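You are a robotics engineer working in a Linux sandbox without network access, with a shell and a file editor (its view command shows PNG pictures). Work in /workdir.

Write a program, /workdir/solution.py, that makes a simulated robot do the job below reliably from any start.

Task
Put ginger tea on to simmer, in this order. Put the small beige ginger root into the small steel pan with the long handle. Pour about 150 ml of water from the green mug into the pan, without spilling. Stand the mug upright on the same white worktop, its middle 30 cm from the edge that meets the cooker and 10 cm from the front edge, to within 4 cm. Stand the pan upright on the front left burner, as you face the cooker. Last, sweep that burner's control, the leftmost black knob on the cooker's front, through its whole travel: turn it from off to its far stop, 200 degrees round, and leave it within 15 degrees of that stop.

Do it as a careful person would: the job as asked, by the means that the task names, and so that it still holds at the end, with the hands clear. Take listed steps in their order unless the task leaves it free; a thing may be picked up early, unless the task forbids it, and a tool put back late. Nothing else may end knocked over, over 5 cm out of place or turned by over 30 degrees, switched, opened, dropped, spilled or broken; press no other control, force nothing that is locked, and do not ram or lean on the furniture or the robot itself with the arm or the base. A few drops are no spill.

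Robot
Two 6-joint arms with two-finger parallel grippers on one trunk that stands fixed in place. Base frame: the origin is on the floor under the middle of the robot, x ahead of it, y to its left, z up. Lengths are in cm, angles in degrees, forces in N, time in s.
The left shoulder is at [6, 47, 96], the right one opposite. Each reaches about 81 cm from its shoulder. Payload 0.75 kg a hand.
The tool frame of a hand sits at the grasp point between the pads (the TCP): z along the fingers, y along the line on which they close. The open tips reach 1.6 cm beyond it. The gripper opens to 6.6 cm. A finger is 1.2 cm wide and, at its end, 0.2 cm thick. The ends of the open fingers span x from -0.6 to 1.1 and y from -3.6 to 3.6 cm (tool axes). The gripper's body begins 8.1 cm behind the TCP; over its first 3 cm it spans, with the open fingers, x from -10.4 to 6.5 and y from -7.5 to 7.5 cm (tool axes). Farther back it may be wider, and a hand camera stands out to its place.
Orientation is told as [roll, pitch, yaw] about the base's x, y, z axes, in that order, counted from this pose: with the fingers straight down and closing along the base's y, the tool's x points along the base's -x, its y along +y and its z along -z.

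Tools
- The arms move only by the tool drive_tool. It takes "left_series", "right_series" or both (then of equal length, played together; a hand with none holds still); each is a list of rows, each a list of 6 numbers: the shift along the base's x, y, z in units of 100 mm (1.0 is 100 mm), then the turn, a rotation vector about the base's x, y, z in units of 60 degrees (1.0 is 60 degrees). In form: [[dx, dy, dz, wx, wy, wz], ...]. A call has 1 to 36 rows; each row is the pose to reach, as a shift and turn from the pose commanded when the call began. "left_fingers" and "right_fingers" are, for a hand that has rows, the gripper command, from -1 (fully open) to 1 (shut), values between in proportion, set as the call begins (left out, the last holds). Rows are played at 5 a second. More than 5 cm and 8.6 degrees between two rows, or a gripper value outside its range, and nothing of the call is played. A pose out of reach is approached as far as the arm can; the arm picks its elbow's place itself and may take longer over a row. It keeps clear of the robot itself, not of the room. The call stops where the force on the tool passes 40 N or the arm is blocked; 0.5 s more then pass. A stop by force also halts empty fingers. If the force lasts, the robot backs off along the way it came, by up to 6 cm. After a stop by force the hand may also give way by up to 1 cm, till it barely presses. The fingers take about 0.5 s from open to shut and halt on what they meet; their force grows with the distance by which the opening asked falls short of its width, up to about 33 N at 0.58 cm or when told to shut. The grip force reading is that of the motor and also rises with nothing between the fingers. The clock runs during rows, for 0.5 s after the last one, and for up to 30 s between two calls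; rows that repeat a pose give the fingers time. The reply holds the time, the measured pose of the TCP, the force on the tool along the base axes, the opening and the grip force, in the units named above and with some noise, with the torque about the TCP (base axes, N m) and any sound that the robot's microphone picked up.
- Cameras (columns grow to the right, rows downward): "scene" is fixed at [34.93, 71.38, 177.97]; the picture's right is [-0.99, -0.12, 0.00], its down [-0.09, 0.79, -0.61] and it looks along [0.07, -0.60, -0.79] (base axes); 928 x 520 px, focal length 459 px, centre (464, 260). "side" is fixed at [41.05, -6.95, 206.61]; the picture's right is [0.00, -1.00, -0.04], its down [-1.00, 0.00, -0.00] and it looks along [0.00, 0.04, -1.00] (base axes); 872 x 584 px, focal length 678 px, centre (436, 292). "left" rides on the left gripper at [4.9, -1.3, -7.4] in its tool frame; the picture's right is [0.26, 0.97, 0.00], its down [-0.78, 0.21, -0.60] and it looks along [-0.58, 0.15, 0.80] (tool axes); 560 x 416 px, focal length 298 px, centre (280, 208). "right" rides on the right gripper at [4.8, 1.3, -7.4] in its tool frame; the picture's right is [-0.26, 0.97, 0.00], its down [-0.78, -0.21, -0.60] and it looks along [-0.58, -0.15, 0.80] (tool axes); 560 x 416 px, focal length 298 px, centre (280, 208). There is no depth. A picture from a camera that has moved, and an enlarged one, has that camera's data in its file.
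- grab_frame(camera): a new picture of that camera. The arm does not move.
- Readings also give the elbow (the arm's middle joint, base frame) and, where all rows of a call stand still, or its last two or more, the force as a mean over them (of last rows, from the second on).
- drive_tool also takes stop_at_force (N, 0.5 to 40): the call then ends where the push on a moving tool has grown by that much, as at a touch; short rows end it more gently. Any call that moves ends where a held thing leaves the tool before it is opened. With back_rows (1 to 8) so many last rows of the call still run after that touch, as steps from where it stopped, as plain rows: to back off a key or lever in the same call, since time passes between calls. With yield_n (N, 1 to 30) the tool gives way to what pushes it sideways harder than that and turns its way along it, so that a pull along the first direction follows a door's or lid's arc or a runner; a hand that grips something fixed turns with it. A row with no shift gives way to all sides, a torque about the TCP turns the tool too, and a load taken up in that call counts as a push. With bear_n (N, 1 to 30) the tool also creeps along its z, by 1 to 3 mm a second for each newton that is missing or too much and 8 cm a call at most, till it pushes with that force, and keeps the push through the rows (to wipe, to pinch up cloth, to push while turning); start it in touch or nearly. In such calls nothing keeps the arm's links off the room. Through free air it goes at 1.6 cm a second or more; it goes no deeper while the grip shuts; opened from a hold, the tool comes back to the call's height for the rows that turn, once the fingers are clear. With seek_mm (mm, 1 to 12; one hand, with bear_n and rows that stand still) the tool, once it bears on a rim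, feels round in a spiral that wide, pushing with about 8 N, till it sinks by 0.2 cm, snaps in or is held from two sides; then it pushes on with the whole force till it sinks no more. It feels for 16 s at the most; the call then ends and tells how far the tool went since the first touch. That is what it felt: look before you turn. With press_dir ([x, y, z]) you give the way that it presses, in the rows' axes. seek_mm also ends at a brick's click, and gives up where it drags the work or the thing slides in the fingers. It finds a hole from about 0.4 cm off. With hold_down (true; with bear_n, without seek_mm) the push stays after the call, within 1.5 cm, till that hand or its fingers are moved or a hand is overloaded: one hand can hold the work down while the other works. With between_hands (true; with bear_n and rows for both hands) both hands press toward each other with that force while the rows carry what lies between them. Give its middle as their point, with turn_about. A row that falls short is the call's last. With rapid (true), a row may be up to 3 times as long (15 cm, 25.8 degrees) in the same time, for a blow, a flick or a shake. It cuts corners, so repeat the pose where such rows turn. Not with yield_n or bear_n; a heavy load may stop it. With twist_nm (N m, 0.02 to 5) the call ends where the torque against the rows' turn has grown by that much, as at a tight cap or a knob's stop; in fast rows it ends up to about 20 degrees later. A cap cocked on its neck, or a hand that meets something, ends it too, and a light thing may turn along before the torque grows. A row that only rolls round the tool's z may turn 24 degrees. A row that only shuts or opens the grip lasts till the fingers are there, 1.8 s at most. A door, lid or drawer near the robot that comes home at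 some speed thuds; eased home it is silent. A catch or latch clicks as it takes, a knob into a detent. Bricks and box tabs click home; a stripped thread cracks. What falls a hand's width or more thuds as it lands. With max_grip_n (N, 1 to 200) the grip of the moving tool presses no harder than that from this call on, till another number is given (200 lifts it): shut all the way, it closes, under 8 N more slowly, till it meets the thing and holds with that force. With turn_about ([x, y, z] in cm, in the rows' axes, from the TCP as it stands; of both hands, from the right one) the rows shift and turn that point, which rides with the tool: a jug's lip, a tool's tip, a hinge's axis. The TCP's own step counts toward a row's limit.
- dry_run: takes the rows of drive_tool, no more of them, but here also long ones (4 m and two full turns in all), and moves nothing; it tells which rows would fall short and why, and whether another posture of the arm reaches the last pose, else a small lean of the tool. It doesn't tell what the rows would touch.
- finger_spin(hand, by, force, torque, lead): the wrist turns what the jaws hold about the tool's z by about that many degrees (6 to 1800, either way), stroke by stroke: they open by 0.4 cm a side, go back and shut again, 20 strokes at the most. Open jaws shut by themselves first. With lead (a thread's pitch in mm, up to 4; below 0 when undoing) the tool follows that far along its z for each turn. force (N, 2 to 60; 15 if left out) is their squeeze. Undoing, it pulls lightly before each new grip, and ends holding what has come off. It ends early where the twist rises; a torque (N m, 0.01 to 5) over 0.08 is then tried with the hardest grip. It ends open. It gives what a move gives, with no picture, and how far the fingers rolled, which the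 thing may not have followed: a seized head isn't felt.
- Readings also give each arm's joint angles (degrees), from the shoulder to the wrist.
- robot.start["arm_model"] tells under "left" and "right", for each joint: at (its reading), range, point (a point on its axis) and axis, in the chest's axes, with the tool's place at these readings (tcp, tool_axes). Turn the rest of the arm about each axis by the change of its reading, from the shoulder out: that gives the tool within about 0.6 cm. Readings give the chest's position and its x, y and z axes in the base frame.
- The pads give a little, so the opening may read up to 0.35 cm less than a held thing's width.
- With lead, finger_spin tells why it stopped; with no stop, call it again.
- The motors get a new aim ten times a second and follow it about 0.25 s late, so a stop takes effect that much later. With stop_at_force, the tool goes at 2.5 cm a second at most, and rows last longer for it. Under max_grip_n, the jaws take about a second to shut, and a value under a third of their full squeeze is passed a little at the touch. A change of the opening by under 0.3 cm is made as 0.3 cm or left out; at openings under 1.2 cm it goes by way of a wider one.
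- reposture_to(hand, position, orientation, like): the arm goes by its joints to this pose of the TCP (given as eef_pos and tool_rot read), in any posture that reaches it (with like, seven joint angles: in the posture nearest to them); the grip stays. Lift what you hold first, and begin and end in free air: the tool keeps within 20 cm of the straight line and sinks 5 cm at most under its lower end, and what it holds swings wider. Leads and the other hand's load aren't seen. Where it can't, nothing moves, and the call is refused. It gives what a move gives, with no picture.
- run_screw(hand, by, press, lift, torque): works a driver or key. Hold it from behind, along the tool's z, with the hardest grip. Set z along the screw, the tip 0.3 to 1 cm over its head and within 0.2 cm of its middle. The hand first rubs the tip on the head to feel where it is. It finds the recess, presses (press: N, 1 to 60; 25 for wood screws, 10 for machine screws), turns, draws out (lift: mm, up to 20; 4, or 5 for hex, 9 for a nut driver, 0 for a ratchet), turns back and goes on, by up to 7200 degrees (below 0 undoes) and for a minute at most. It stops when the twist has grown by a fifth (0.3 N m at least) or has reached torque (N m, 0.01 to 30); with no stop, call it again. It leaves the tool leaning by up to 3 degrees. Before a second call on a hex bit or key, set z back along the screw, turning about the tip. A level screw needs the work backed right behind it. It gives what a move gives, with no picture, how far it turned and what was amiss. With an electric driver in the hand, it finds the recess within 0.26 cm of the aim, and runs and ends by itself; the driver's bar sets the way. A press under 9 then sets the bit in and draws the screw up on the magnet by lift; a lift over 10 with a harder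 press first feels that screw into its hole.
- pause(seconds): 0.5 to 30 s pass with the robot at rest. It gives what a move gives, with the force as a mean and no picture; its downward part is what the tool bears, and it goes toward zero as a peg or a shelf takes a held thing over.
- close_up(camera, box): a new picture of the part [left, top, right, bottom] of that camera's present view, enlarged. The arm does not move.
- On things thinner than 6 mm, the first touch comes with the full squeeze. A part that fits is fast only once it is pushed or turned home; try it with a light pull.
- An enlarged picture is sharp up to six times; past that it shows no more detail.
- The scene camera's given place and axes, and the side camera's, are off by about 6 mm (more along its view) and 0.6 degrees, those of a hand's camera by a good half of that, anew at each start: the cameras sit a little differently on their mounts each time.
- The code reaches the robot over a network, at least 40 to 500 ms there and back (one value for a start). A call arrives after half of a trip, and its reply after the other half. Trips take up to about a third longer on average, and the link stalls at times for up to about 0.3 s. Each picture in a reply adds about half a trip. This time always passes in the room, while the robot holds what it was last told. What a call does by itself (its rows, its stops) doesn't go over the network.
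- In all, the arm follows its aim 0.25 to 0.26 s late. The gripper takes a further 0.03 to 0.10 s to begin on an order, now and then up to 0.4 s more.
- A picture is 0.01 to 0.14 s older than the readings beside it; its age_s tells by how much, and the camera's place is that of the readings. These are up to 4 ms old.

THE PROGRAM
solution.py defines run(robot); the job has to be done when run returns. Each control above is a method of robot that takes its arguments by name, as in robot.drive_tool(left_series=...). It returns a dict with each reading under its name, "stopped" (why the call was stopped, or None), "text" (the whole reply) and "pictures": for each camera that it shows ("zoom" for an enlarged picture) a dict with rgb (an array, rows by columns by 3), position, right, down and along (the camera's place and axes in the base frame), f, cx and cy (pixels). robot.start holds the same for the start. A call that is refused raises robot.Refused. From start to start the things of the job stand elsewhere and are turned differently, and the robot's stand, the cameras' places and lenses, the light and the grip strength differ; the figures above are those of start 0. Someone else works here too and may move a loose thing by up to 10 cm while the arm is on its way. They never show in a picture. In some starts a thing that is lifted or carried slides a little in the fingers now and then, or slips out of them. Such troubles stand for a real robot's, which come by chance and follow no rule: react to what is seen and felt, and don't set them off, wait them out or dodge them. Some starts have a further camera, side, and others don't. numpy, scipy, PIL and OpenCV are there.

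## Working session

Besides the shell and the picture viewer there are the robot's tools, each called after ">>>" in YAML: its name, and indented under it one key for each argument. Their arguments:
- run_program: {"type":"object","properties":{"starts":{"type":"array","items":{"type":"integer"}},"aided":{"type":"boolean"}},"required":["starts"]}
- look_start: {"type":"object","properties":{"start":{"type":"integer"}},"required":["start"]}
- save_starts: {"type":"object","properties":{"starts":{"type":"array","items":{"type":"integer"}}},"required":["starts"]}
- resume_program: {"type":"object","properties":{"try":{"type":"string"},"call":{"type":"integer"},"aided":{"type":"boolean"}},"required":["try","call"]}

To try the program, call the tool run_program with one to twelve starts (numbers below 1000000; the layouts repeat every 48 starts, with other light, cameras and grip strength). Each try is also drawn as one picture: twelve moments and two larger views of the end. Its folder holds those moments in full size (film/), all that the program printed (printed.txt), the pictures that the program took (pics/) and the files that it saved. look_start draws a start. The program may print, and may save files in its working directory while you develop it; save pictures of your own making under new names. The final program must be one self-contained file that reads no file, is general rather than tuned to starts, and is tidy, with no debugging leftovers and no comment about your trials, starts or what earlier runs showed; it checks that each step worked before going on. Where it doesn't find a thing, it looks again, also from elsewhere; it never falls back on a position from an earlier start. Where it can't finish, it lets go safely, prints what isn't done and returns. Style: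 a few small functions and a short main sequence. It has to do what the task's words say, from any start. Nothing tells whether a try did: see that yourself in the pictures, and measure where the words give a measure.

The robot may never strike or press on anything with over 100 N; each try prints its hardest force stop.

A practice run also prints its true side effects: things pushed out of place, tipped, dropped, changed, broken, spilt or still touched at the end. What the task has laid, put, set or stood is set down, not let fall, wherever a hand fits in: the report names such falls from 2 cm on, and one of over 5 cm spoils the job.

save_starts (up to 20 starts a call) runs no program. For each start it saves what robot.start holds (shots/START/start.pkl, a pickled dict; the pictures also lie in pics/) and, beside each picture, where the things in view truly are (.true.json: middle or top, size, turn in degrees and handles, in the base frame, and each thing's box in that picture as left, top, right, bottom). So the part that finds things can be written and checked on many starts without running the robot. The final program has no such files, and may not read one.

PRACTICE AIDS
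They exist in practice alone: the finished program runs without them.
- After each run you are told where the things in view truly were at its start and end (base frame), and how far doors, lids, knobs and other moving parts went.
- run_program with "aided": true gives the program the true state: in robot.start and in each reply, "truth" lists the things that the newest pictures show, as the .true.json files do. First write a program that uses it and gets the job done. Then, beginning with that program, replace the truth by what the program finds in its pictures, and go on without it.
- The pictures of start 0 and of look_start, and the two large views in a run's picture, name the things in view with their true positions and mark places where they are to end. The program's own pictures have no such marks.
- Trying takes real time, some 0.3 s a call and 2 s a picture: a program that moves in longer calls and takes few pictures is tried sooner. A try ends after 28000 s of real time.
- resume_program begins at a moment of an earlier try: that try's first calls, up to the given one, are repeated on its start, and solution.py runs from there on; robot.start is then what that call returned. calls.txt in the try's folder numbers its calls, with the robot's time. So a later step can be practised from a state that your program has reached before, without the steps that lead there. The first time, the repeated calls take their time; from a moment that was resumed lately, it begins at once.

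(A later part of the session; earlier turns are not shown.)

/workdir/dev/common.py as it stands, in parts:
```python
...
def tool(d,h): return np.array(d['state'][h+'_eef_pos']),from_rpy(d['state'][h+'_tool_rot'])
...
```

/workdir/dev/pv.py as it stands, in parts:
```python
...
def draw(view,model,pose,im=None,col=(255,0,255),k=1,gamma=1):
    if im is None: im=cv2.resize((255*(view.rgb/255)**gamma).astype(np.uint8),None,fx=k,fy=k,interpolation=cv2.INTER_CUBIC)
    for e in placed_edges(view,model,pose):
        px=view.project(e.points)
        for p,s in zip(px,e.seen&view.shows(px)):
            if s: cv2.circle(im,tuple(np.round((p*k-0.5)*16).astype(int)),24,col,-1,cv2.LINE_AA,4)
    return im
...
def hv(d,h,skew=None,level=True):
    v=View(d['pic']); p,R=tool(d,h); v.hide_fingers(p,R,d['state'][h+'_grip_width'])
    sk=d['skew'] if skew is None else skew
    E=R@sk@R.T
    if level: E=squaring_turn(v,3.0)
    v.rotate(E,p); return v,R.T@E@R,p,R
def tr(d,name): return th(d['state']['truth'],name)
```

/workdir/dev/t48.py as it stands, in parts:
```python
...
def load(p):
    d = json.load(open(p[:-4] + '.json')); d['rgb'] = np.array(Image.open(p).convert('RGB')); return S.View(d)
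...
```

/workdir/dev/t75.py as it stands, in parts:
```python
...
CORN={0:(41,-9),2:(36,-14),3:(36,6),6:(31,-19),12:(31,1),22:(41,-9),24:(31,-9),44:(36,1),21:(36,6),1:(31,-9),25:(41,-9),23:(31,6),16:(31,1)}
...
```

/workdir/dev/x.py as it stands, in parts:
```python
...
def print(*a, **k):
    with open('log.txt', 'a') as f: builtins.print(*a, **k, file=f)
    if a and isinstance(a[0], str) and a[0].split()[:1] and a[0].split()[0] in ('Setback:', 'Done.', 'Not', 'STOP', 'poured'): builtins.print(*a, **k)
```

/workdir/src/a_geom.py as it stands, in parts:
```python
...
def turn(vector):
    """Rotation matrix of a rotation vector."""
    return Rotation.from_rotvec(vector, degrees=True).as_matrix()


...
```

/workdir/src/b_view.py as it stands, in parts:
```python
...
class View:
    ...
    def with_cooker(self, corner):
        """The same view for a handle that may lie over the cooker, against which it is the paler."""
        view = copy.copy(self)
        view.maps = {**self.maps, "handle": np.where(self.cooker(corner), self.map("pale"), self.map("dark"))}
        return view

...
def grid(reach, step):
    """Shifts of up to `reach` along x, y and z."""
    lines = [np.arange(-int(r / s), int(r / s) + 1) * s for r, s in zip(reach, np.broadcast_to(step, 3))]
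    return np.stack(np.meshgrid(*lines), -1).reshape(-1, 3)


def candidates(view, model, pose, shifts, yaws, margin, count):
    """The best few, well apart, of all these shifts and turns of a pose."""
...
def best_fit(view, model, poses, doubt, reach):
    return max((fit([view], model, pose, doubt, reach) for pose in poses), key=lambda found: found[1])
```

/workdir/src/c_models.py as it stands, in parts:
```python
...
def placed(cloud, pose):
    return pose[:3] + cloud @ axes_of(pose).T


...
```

```bash
cd /workdir/dev && cat > t76.py <<'E'
from t75 import *
ims=[]
for s in (24,44,12,2,22):
    corner=np.r_[CORN[s],91.4]
    for f in sorted(glob.glob(f'/workdir/runs/111_start{s}/p*.pkl')):
        d=pickle.load(open(f,'rb'))
        if d['cam']!='right': continue
        p,R=tool(d,'right')
        if abs(R[2,1])<0.5 or d['state']['right_grip_width']<6: continue
        t=tr(d,'milk pan')
        if not t or not t.get('handles'): continue
        v,E,p,R=hv(d,'right'); hd=np.array(t['handles'][0])
        pan=np.r_[0,0,0,t['yaw'],-t['tilt'],0]; pan[:3]=hd-placed(np.array([16.0,0,7.6]),pan)
        out=[s,f[-7:-4],'tilt',t['tilt'],'y',round(pan[1]-corner[1])]
        for vv in (v,v.with_cooker(corner)):
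            spots = candidates(vv, pan_handle_end_on, pan, grid((1.8, 1.8, 2.8), 0.3), [0], 0.2, 3)
            seen, score = best_fit(vv, pan_handle_end_on, spots, [0.5, 0.5, 0.5, 0, 0, 0], 0.4)
            out+=['|',round(score,2),(turn(-Z*t['yaw'])@(seen-pan)[:3]).round(1)]
        print(*out); ims.append(cv2.resize(draw(vv,pan_handle_end_on,seen,gamma=0.7),(336,250),interpolation=cv2.INTER_AREA))
ims=ims[:20]
while len(ims)%5: ims.append(0*ims[0])
cv2.imwrite('/workdir/dev/o70.png',np.vstack([np.hstack(ims[i:i+5]) for i in range(0,len(ims),5)])[:,:,::-1])
E
OMP_NUM_THREADS=1 python3 t76.py
```

```text
24 019 tilt 0 y 17 | 0.6 [ 0.8 -0.6  0.4] | 0.6 [ 0.8 -0.6  0.4]
24 045 tilt 19 y 0 | 0.19 [ 0.1 -2.6 -1.7] | 0.42 [ 1.3 -0.8  1.1]
24 070 tilt 8 y 4 | 0.25 [0.6 1.  1.7] | 0.31 [-0.4 -0.1 -0.5]
44 025 tilt 0 y 17 | 0.53 [ 0.7 -0.5  0.8] | 0.53 [ 0.7 -0.5  0.8]
44 051 tilt 7 y 5 | 0.18 [-0.3 -0.7  1.5] | 0.38 [-1.3  1.  -0.6]
12 021 tilt 0 y 17 | 0.51 [ 0.6 -0.2  0.4] | 0.51 [ 0.6 -0.2  0.4]
12 058 tilt 0 y 8 | 0.16 [ 0.4 -1.3  1.5] | 0.36 [ 1.  -0.9  0.5]
12 089 tilt 0 y 10 | 0.26 [-2.4  0.6 -1. ] | 0.35 [ 0.6 -0.   0.3]
12 093 tilt 0 y 10 | 0.26 [-2.4  0.4 -1.3] | 0.36 [ 0.7 -0.1  0.1]
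12 096 tilt 0 y 10 | 0.18 [-0.1 -1.4  0.6] | 0.3 [ 0.7 -0.2 -0.3]
12 126 tilt 0 y 10 | 0.23 [-1.1 -0.6 -0.5] | 0.44 [ 0.7 -0.8  0.3]
12 163 tilt 0 y 13 | 0.48 [ 0.8 -0.2  0.1] | 0.45 [ 1.3 -0.1  0.1]
2 023 tilt 0 y 17 | 0.54 [ 0.8 -0.8  0.5] | 0.54 [ 0.8 -0.8  0.5]
2 055 tilt 0 y 9 | 0.48 [-0.6 -0.4 -0.4] | 0.48 [-0.6 -0.4 -0.4]
2 059 tilt 0 y 9 | 0.6 [0.3 0.3 0.2] | 0.6 [0.3 0.3 0.2]
2 062 tilt 0 y 9 | 0.49 [-0.4 -0.3 -0.2] | 0.49 [-0.4 -0.3 -0.2]
2 088 tilt 0 y 9 | 0.34 [-1.2  1.6  3.1] | 0.34 [-1.8  0.8 -1. ]
2 091 tilt 0 y 9 | 0.2 [ 0.6 -1.5  1.7] | 0.28 [-2.4  0.3 -2.2]
2 094 tilt 0 y 9 | 0.27 [-0.1 -2.4  0.9] | 0.33 [0.1 2.1 2.5]
22 021 tilt 0 y 17 | 0.48 [1.  0.7 0.6] | 0.48 [1.  0.7 0.6]
22 056 tilt 0 y 7 | 0.21 [ 0.4 -1.4  1.4] | 0.29 [-0.9  1.7 -1.2]
```

View /workdir/dev/o70.png

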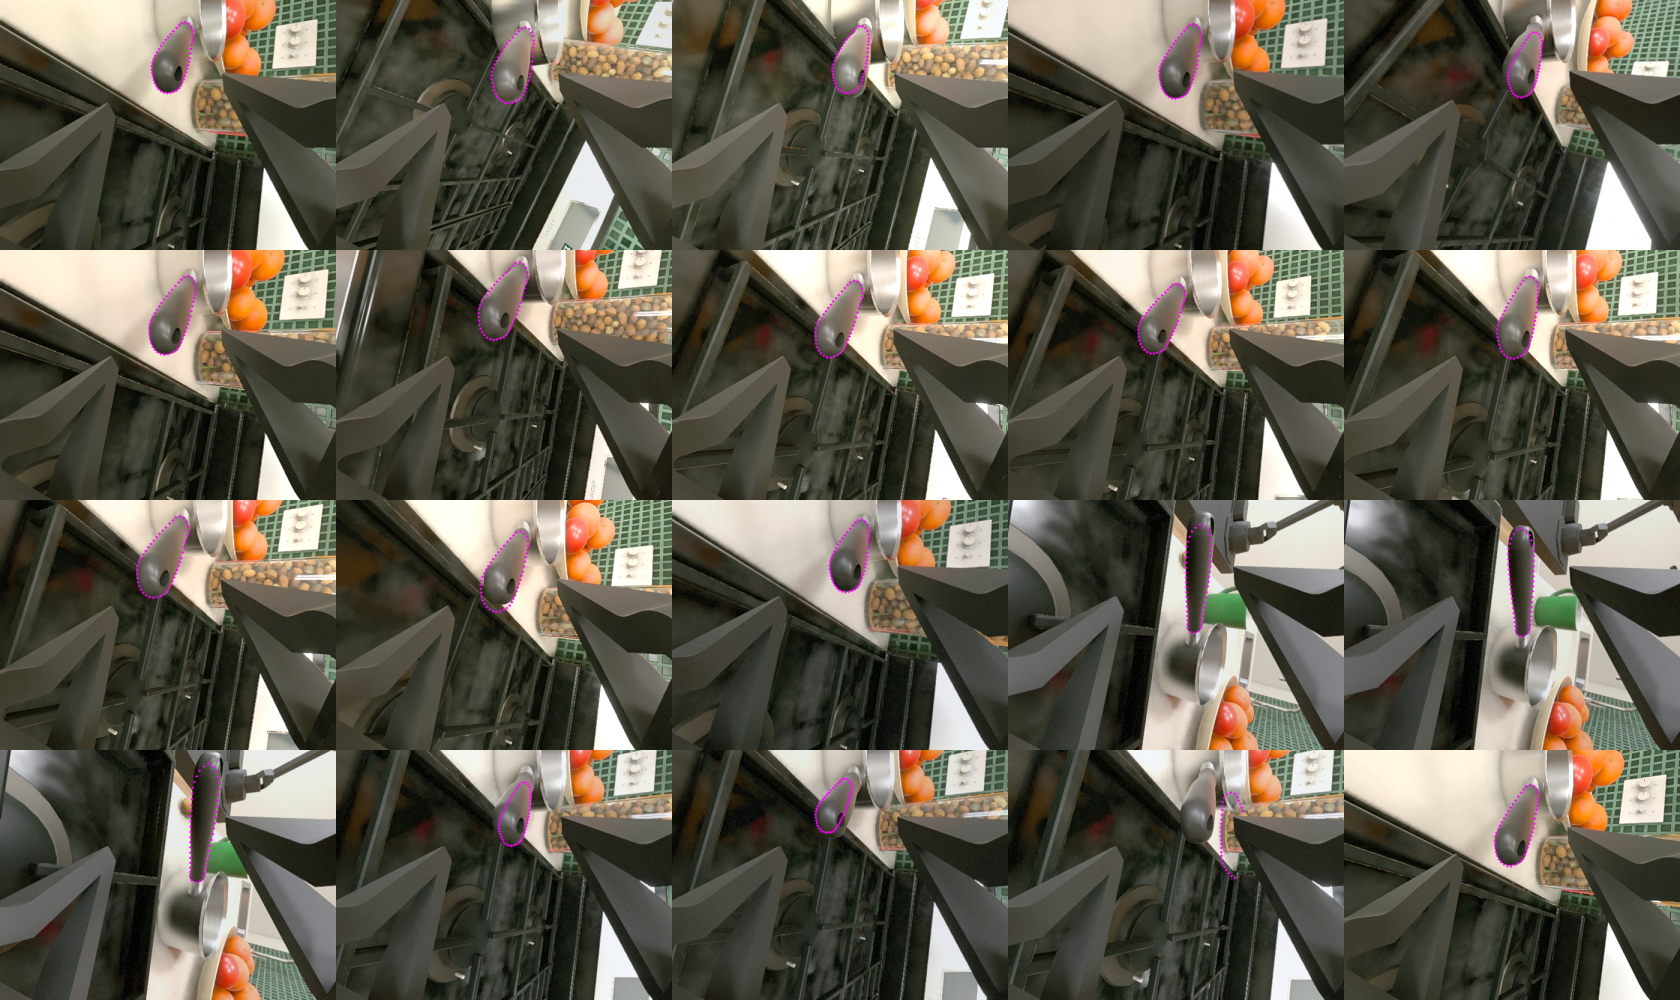

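```bash
cd /workdir && cp dev/final_v7.py solution.py && ls src dev/src_v7 && wc -l src/* && cat src/i_pan.py && diff -r dev/src_v7 src
```

```text
dev/src_v7:
a_geom.py
b_view.py
c_models.py
d_arm.py
e_find.py
f_kitchen.py
g_ginger.py
h_mug.py
i_pan.py
k_knob.py
z_main.py

src:
a_geom.py
b_view.py
c_models.py
d_arm.py
e_find.py
f_kitchen.py
g_ginger.py
h_mug.py
i_pan.py
k_knob.py
z_main.py
   94 src/a_geom.py
  265 src/b_view.py
  151 src/c_models.py
  278 src/d_arm.py
   38 src/e_find.py
  106 src/f_kitchen.py
  109 src/g_ginger.py
  223 src/h_mug.py
  167 src/i_pan.py
   66 src/k_knob.py
   41 src/z_main.py
 1538 total


# ---------------------------------------------------------------- the pan

def burner_views(hand, place):
    for distance, dip in ((24, 85), (17, 70), (30, 75)):
        hand.hover(place, distance, dip)
        yield hand.look()


def find_burner(kitchen):
    """The middle of the burner nearest to the worktop's corner, level with its grate."""
    near = np.r_[kitchen.corner + [15, -17, 0.2], 0, 0, 0]
    for view in burner_views(kitchen.right, near[:3] - 2 * X):
        ring = search(view, burner_model, near, grid((8, 8, 0), 0.25), [0], 0.35)
        print('burner', ring[:3] - kitchen.corner, contrast(view, burner_model, ring, np.zeros((1, 3)), 0.35), turn_of(kitchen.right.skew))  #dbg
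        if contrast(view, burner_model, ring, np.zeros((1, 3)), 0.35)[0] > 0.55:
            return np.r_[ring[:2], GRATE_Z]
    raise Setback("the burner wasn't found")


def pan_grip(pan, dip, back=0.0, above=0.0, roll=90):
    """One finger lies along the top of the handle and one under it, so that the pan can't swing down."""
    place = placed((15.5 + back) * X + (7.3 + 0.24 * back + above) * Z, pan)
    return place, axes_of(pan) @ aim(180, dip) @ turn(Z * roll)


def face_handle(hand, pan):
    hand.travel(*first_in_reach(hand.side, (pan_grip(pan, dip, 8.5, 7, roll=0) for dip in range(50, 20, -5))))
    return hand.look()


def sight_handle(hand, pan, shade):
    """The pan's pose by its handle, seen end on and from a little above, so that it shows against what lies below."""
    model = partial(pan_handle_end_on, shade=shade)
    hand.move(*pan_grip(pan, 32, 11, 3), speed=14)
    for back, above in ((9, 1.2), (10, 2.6), (9, 0)):
        hand.move(*pan_grip(pan, 27, back, above), speed=6, within=0.4)
        show(hand, 'near')  #dbg
        view = hand.look()
        spots = candidates(view, model, pan, grid((1.8, 1.8, 2.8), 0.3), [0], 0.2, 3)
        seen, score = best_fit(view, model, spots, [0.5, 0.5, 0.5, 0, 0, 0], 0.4)
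        print('handle', seen[:3] - pan[:3], round(score, 2), turn_of(hand.skew))  #dbg
        if score > 0.24:
            return seen
    raise Setback("the pan's handle isn't before the fingers")


def grip_handle(hand, seen):
    """The hand dips more than the handle slopes, so that its body clears the cooker's grate.

    Fingers that shut too far are on the handle's flank and try beside it. Gives the pan's pose as gripped.
    """
    poses = [seen + np.r_[aside * heading(seen[3] + 90), 0, 0, 0] for aside in (0.7, 1.5, -0.1, 0.7)]
    for back in (8, 2):
        hand.move(*pan_grip(poses[0], 27, back), speed=5, within=0.4)
    for pan in poses:
        hand.move(*pan_grip(pan, 27), speed=3)
        print('at handle', hand.place - pan_grip(pan, 27)[0], hand.reading('wrist_force'))  #dbg
        hand.grasp(PAN, pan, 200)
        show(hand, 'grip'); print(true_tilt(hand, PAN))  #dbg
        if hand.opening > 2.1 or pan is poses[-1]:
            return pan
        hand.fingers(6.6)


def find_slipped_pan(view, corner):
    """The pose of a pan that leans on the cooker's edge or stands on its grate, or None."""
    spots = []
    for aside, reach, z, lean in PAN_RESTS:
        rest = np.r_[corner[:2] + [17, aside], z, HANDLE_COURSE, lean, 0]
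        for bowl in candidates(view, pan_bowl, rest, grid((9, reach, 0), 0.4), [0], 0.35, 2):
            spots.append(search(view, pan_against_cooker, bowl, grid((0.4, 0.4, 0), 0.2), range(-50, 51, 2), 0.3))
    pan, score = best_fit(view, pan_against_cooker, spots, [2, 2, 1, 10, 6, 2], 0.6)
    print('slipped', pan - np.r_[corner[:2], 0, 0, 0, 0], round(score, 2))  #dbg
    return pan if score > 0.46 and pan[1] < corner[1] + PAN_RADIUS else None


def seek_pan(kitchen):
    """Seeks a pan that may have slipped from the fingers, first at the cooker and then on the worktop."""
    if kitchen.pan_stands:
        return
    for aside in (-3, -14):
        kitchen.right.hover(kitchen.corner + [17, aside, 0], 29, 80)
        pan = find_slipped_pan(kitchen.right.look(), kitchen.corner)
        if pan is not None:
            kitchen.poses["pan"] = pan
            return
    kitchen.locate(PAN)


def take_pan(kitchen):
    """Gives how far the arm's readings in this posture are off those with which it looks from above."""
    hand, pan = kitchen.right, kitchen.poses["pan"]
    if pan[1] > kitchen.corner[1] + PAN_RADIUS:
        pan, _ = kitchen.inspect(hand, PAN, partial(face_handle, hand))
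        seen = sight_handle(hand, pan, "dark")
    else:
        face_handle(hand, pan)
        seen = sight_handle(hand, pan, "pale")
    return grip_handle(hand, seen)[:2] - pan[:2]


def lift_pan(kitchen):
    """A stretched arm can't lift the pan, so it slides it nearer first, short of the cooker."""
    hand, pan = kitchen.right, kitchen.poses["pan"]
    back = heading(pan[3])
    slide = min(norm(hand.span) - 46, (pan[1] - kitchen.corner[1] - PAN_RADIUS - 2) / max(-back[1], 0.1))
    if slide > 0:
        hand.move(hand.place + slide * back + Z, speed=4)
        hand.taken_at = hand.place, hand.axes
        kitchen.poses["pan"] = pan + np.r_[slide * back, 0, 0, 0]
    hand.move(hand.place + 6 * Z + 1.5 * back, speed=5, within=8)
    levelled = turn(np.cross(Z, back) * 12 - np.r_[pan[4:], 0]) @ hand.axes
    hand.move(hand.place + 10 * Z + 3 * back, levelled, speed=6, within=3)
    show(hand, 'lifted'); print(true_tilt(hand, PAN))  #dbg


def stand_pan(kitchen, shift):
    """The pan hangs a little nose down from the fingers; it comes level again as it is lowered."""
    hand, goal = kitchen.right, np.r_[kitchen.burner[:2] + shift, GRATE_Z, HANDLE_COURSE, 0, 0]
    hand.set_down(*pan_grip(goal, 15, above=0.4))
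    print('down', true_tilt(hand, PAN))  #dbg
    kitchen.pan_stands = True
    hand.let_go(-10 * hand.axes[:, 2])


def pan_on_cooker(kitchen):
    """Where the pan stands near the burner, by its bowl."""
    for view in burner_views(kitchen.right, kitchen.burner):
        pan = find(view, BOWL, np.r_[kitchen.burner, 0], grid((11, 11, 0), 0.35), near_by=True)
        print('off burner', LOG[-1][1][:3] - kitchen.burner, round(LOG[-1][2], 2))  #dbg
        if pan is not None:
            return pan[:3]
    kitchen.pan_stands = False
    raise Setback("the pan doesn't show near the burner")


def nudge_pan(kitchen, pan):
    """The shut fingers dip into the pan, well above the water, and draw it by its wall to the burner's middle."""
    hand, way = kitchen.right, heading(bearing(kitchen.burner - pan))
    inside, middle = (np.r_[place[:2], pan[2] + PAN_HEIGHT - 0.9] for place in (pan, kitchen.burner))
    course = bearing(middle - SHOULDERS[hand.side])
    _, axes = first_in_reach(hand.side, ((middle + 5 * way, aim(course, dip)) for dip in range(75, 50, -5)))
    fingers = hand_cloud(0) @ axes.T
    end = middle + (PAN_RADIUS - (fingers[fingers[:, 2] < 1] @ way).max()) * way
    hand.travel(inside + 7 * Z, axes)
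    hand.move(inside + 3 * Z, axes, speed=4, within=0.6, right_fingers=1)
    for place in (inside, end, middle + 2 * Z):
        hand.creep(place, axes)
    hand.move(middle + 10 * Z, axes, speed=8)
    hand.fingers(6.6)


def put_pan(kitchen):
    if kitchen.burner is None:
        kitchen.burner = find_burner(kitchen)
    if not kitchen.pan_stands:
        shift = take_pan(kitchen)
        lift_pan(kitchen)
        stand_pan(kitchen, shift)
    for near_enough in (2.3, 2.8, 3.5):
        pan = pan_on_cooker(kitchen)
        if norm(pan[:2] - kitchen.burner[:2]) < near_enough:
            return
        nudge_pan(kitchen, pan)
    raise Setback("the pan doesn't stand on the burner's middle")
diff -r dev/src_v7/a_geom.py src/a_geom.py
6a7
> from functools import partial
28a30,31
> # How a pan can come to rest at the cooker: how far left of its edge, give or take how much, its height, its lean.
> PAN_RESTS = (4, 3, 92.4, -10), (0, 4, 93.2, -19), (-11, 11, GRATE_Z, 0)
diff -r dev/src_v7/b_view.py src/b_view.py
42,43c42,43
<     def read(self, quality, pixels):
<         """How green, dark, ... the picture is at these pixels, for the light that falls there."""
---
>     def map(self, quality):
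>         """How green, dark, ... the picture is, for the light that falls on each part."""
48c48
<         return sample(self.maps[quality], pixels)
---
>         return self.maps[quality]
50,52c50,54
<     def without_cooker(self, corner):
<         """The same view with all to the right of the worktop hidden."""
<         view = copy.copy(self)
---
>     def read(self, quality, pixels):
>         return sample(self.map(quality), pixels)
> 
>     def cooker(self, corner):
>         """The pixels that look to the right of the worktop."""
55c57,67
<         view.hidden = self.hidden | (beside < corner[1] + 0.8)
---
>         return beside < corner[1] + 0.8
> 
>     def without_cooker(self, corner):
>         view = copy.copy(self)
>         view.hidden = self.hidden | self.cooker(corner)
>         return view
> 
>     def with_cooker(self, corner):
>         """The same view for a handle that may lie over the cooker, against which it is the paler."""
>         view = copy.copy(self)
>         view.maps = {**self.maps, "handle": np.where(self.cooker(corner), self.map("pale"), self.map("dark"))}
80a93
>     "handle": lambda r, g, b: -0.45 * (r + g + b),
diff -r dev/src_v7/c_models.py src/c_models.py
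52c52
<     edges = bar_edges(PAN_GRIP[:, :3], PAN_GRIP[:, 3], 1.05, eye, "dark")
---
>     edges = bar_edges(PAN_GRIP[:, :3], PAN_GRIP[:, 3], 1.05, eye, "handle")
59c59
<     return [hull_edge(PAN_GRIP_SKIN, eye, "dark")]
---
>     return [hull_edge(PAN_GRIP_SKIN, eye, "handle")]
74a75,81
> 
> 
> def pan_against_cooker(eye):
>     """The black handle is a little paler than the cooker, and its steel root much so."""
>     root = np.linspace(7.3, 8.7, 6)[:, None] * X + 5.2 * Z
>     return (bar_edges(PAN_GRIP[:, :3], PAN_GRIP[:, 3], 1.05, eye, "pale") + bar_edges(root, 0.85, 0.7, eye, "pale")
>             + pan_bowl(eye, spout=0.85))
diff -r dev/src_v7/f_kitchen.py src/f_kitchen.py
12a13
>         self.pan_stands = False
69,70c70,71
<     def on_worktop(self, thing):
<         return self.poses[thing.name][1] > self.corner[1]
---
>     def locate_vessels(self):
>         self.locate(MUG, PAN)
diff -r dev/src_v7/i_pan.py src/i_pan.py
24,25c24,25
<     place = pan[:3] + (15.5 + back) * heading(pan[3]) + (7.3 + 0.24 * back + above) * Z
<     return place, aim(pan[3] + 180, dip) @ turn(Z * roll)
---
>     place = placed((15.5 + back) * X + (7.3 + 0.24 * back + above) * Z, pan)
>     return place, axes_of(pan) @ aim(180, dip) @ turn(Z * roll)
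28,29c28,36
< def sight_handle(hand, pan):
<     """The pan's pose by its handle, seen end on and from a little above, so that it shows against the worktop."""
---
> def face_handle(hand, pan):
>     hand.travel(*first_in_reach(hand.side, (pan_grip(pan, dip, 8.5, 7, roll=0) for dip in range(50, 20, -5))))
>     return hand.look()
> 
> 
> def sight_handle(hand, pan, shade):
>     """The pan's pose by its handle, seen end on and from a little above, so that it shows against what lies below."""
>     model = partial(pan_handle_end_on, shade=shade)
>     hand.move(*pan_grip(pan, 32, 11, 3), speed=14)
34,35c41,42
<         spots = candidates(view, pan_handle_end_on, pan, grid((1.8, 1.8, 2.8), 0.3), [0], 0.2, 3)
<         seen, score = best_fit(view, pan_handle_end_on, spots, [0.5, 0.5, 0.5, 0, 0, 0], 0.4)
---
>         spots = candidates(view, model, pan, grid((1.8, 1.8, 2.8), 0.3), [0], 0.2, 3)
>         seen, score = best_fit(view, model, spots, [0.5, 0.5, 0.5, 0, 0, 0], 0.4)
60,62c67,89
< def take_pan(kitchen):
<     """Gives how far the arm's readings in this posture are off those with which it looks from above."""
<     hand = kitchen.right
---
> def find_slipped_pan(view, corner):
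>     """The pose of a pan that leans on the cooker's edge or stands on its grate, or None."""
>     spots = []
>     for aside, reach, z, lean in PAN_RESTS:
>         rest = np.r_[corner[:2] + [17, aside], z, HANDLE_COURSE, lean, 0]
>         for bowl in candidates(view, pan_bowl, rest, grid((9, reach, 0), 0.4), [0], 0.35, 2):
>             spots.append(search(view, pan_against_cooker, bowl, grid((0.4, 0.4, 0), 0.2), range(-50, 51, 2), 0.3))
>     pan, score = best_fit(view, pan_against_cooker, spots, [2, 2, 1, 10, 6, 2], 0.6)
>     print('slipped', pan - np.r_[corner[:2], 0, 0, 0, 0], round(score, 2))  #dbg
>     return pan if score > 0.46 and pan[1] < corner[1] + PAN_RADIUS else None
> 
> 
> def seek_pan(kitchen):
>     """Seeks a pan that may have slipped from the fingers, first at the cooker and then on the worktop."""
>     if kitchen.pan_stands:
>         return
>     for aside in (-3, -14):
>         kitchen.right.hover(kitchen.corner + [17, aside, 0], 29, 80)
>         pan = find_slipped_pan(kitchen.right.look(), kitchen.corner)
>         if pan is not None:
>             kitchen.poses["pan"] = pan
>             return
>     kitchen.locate(PAN)
64,66d90
<     def go_and_look(pan):
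<         hand.travel(*first_in_reach(hand.side, (pan_grip(pan, dip, 8.5, 7, roll=0) for dip in range(50, 20, -5))))
<         return hand.look()
68,70c92,101
<     pan, _ = kitchen.inspect(hand, PAN, go_and_look)
<     hand.move(*pan_grip(pan, 32, 11, 3), speed=14)
<     return grip_handle(hand, sight_handle(hand, pan))[:2] - pan[:2]
---
> def take_pan(kitchen):
>     """Gives how far the arm's readings in this posture are off those with which it looks from above."""
>     hand, pan = kitchen.right, kitchen.poses["pan"]
>     if pan[1] > kitchen.corner[1] + PAN_RADIUS:
>         pan, _ = kitchen.inspect(hand, PAN, partial(face_handle, hand))
>         seen = sight_handle(hand, pan, "dark")
>     else:
>         face_handle(hand, pan)
>         seen = sight_handle(hand, pan, "pale")
>     return grip_handle(hand, seen)[:2] - pan[:2]
83c114,115
<     hand.move(hand.place + 10 * Z + 3 * back, turn(np.cross(Z, back) * 12) @ hand.axes, speed=6, within=3)
---
>     levelled = turn(np.cross(Z, back) * 12 - np.r_[pan[4:], 0]) @ hand.axes
>     hand.move(hand.place + 10 * Z + 3 * back, levelled, speed=6, within=3)
92c124
<     kitchen.poses["pan"] = goal
---
>     kitchen.pan_stands = True
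97c129
<     """Where the pan stands near the burner. Its black handle is lost against the cooker."""
---
>     """Where the pan stands near the burner, by its bowl."""
103,104c135,136
<     kitchen.locate(PAN)
<     raise Setback("the pan is still on the worktop")
---
>     kitchen.pan_stands = False
>     raise Setback("the pan doesn't show near the burner")
124c156
<     if kitchen.on_worktop(PAN):
---
>     if kitchen.burner is None:
125a158
>     if not kitchen.pan_stands:
diff -r dev/src_v7/z_main.py src/z_main.py
15,16c15,16
< def attempt(kitchen, step, things):
<     """Tries a step a few times. Whatever goes wrong, the hands withdraw, and these things are sought anew."""
---
> def attempt(kitchen, step, look_again):
>     """Tries a step a few times. Whatever goes wrong, the hands withdraw, and its things are sought anew."""
19,21c19,20
<             sought = list(filter(kitchen.on_worktop, things))
<             if number and sought:
<                 kitchen.locate(*sought)
---
>             if number and look_again:
>                 look_again(kitchen)
34,38c33,37
<     steps = [("finding the things", Kitchen.survey, ()),
<              ("the ginger into the pan", put_ginger, (MUG, PAN)),
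<              ("the water into the pan and the mug to its place", add_water, (MUG, PAN)),
<              ("the pan onto the burner", put_pan, (PAN,)),
<              ("the knob to its far stop", turn_knob, ())]
---
>     steps = [("finding the things", Kitchen.survey, None),
>              ("the ginger into the pan", put_ginger, Kitchen.locate_vessels),
>              ("the water into the pan and the mug to its place", add_water, Kitchen.locate_vessels),
>              ("the pan onto the burner", put_pan, seek_pan),
>              ("the knob to its far stop", turn_knob, None)]
```

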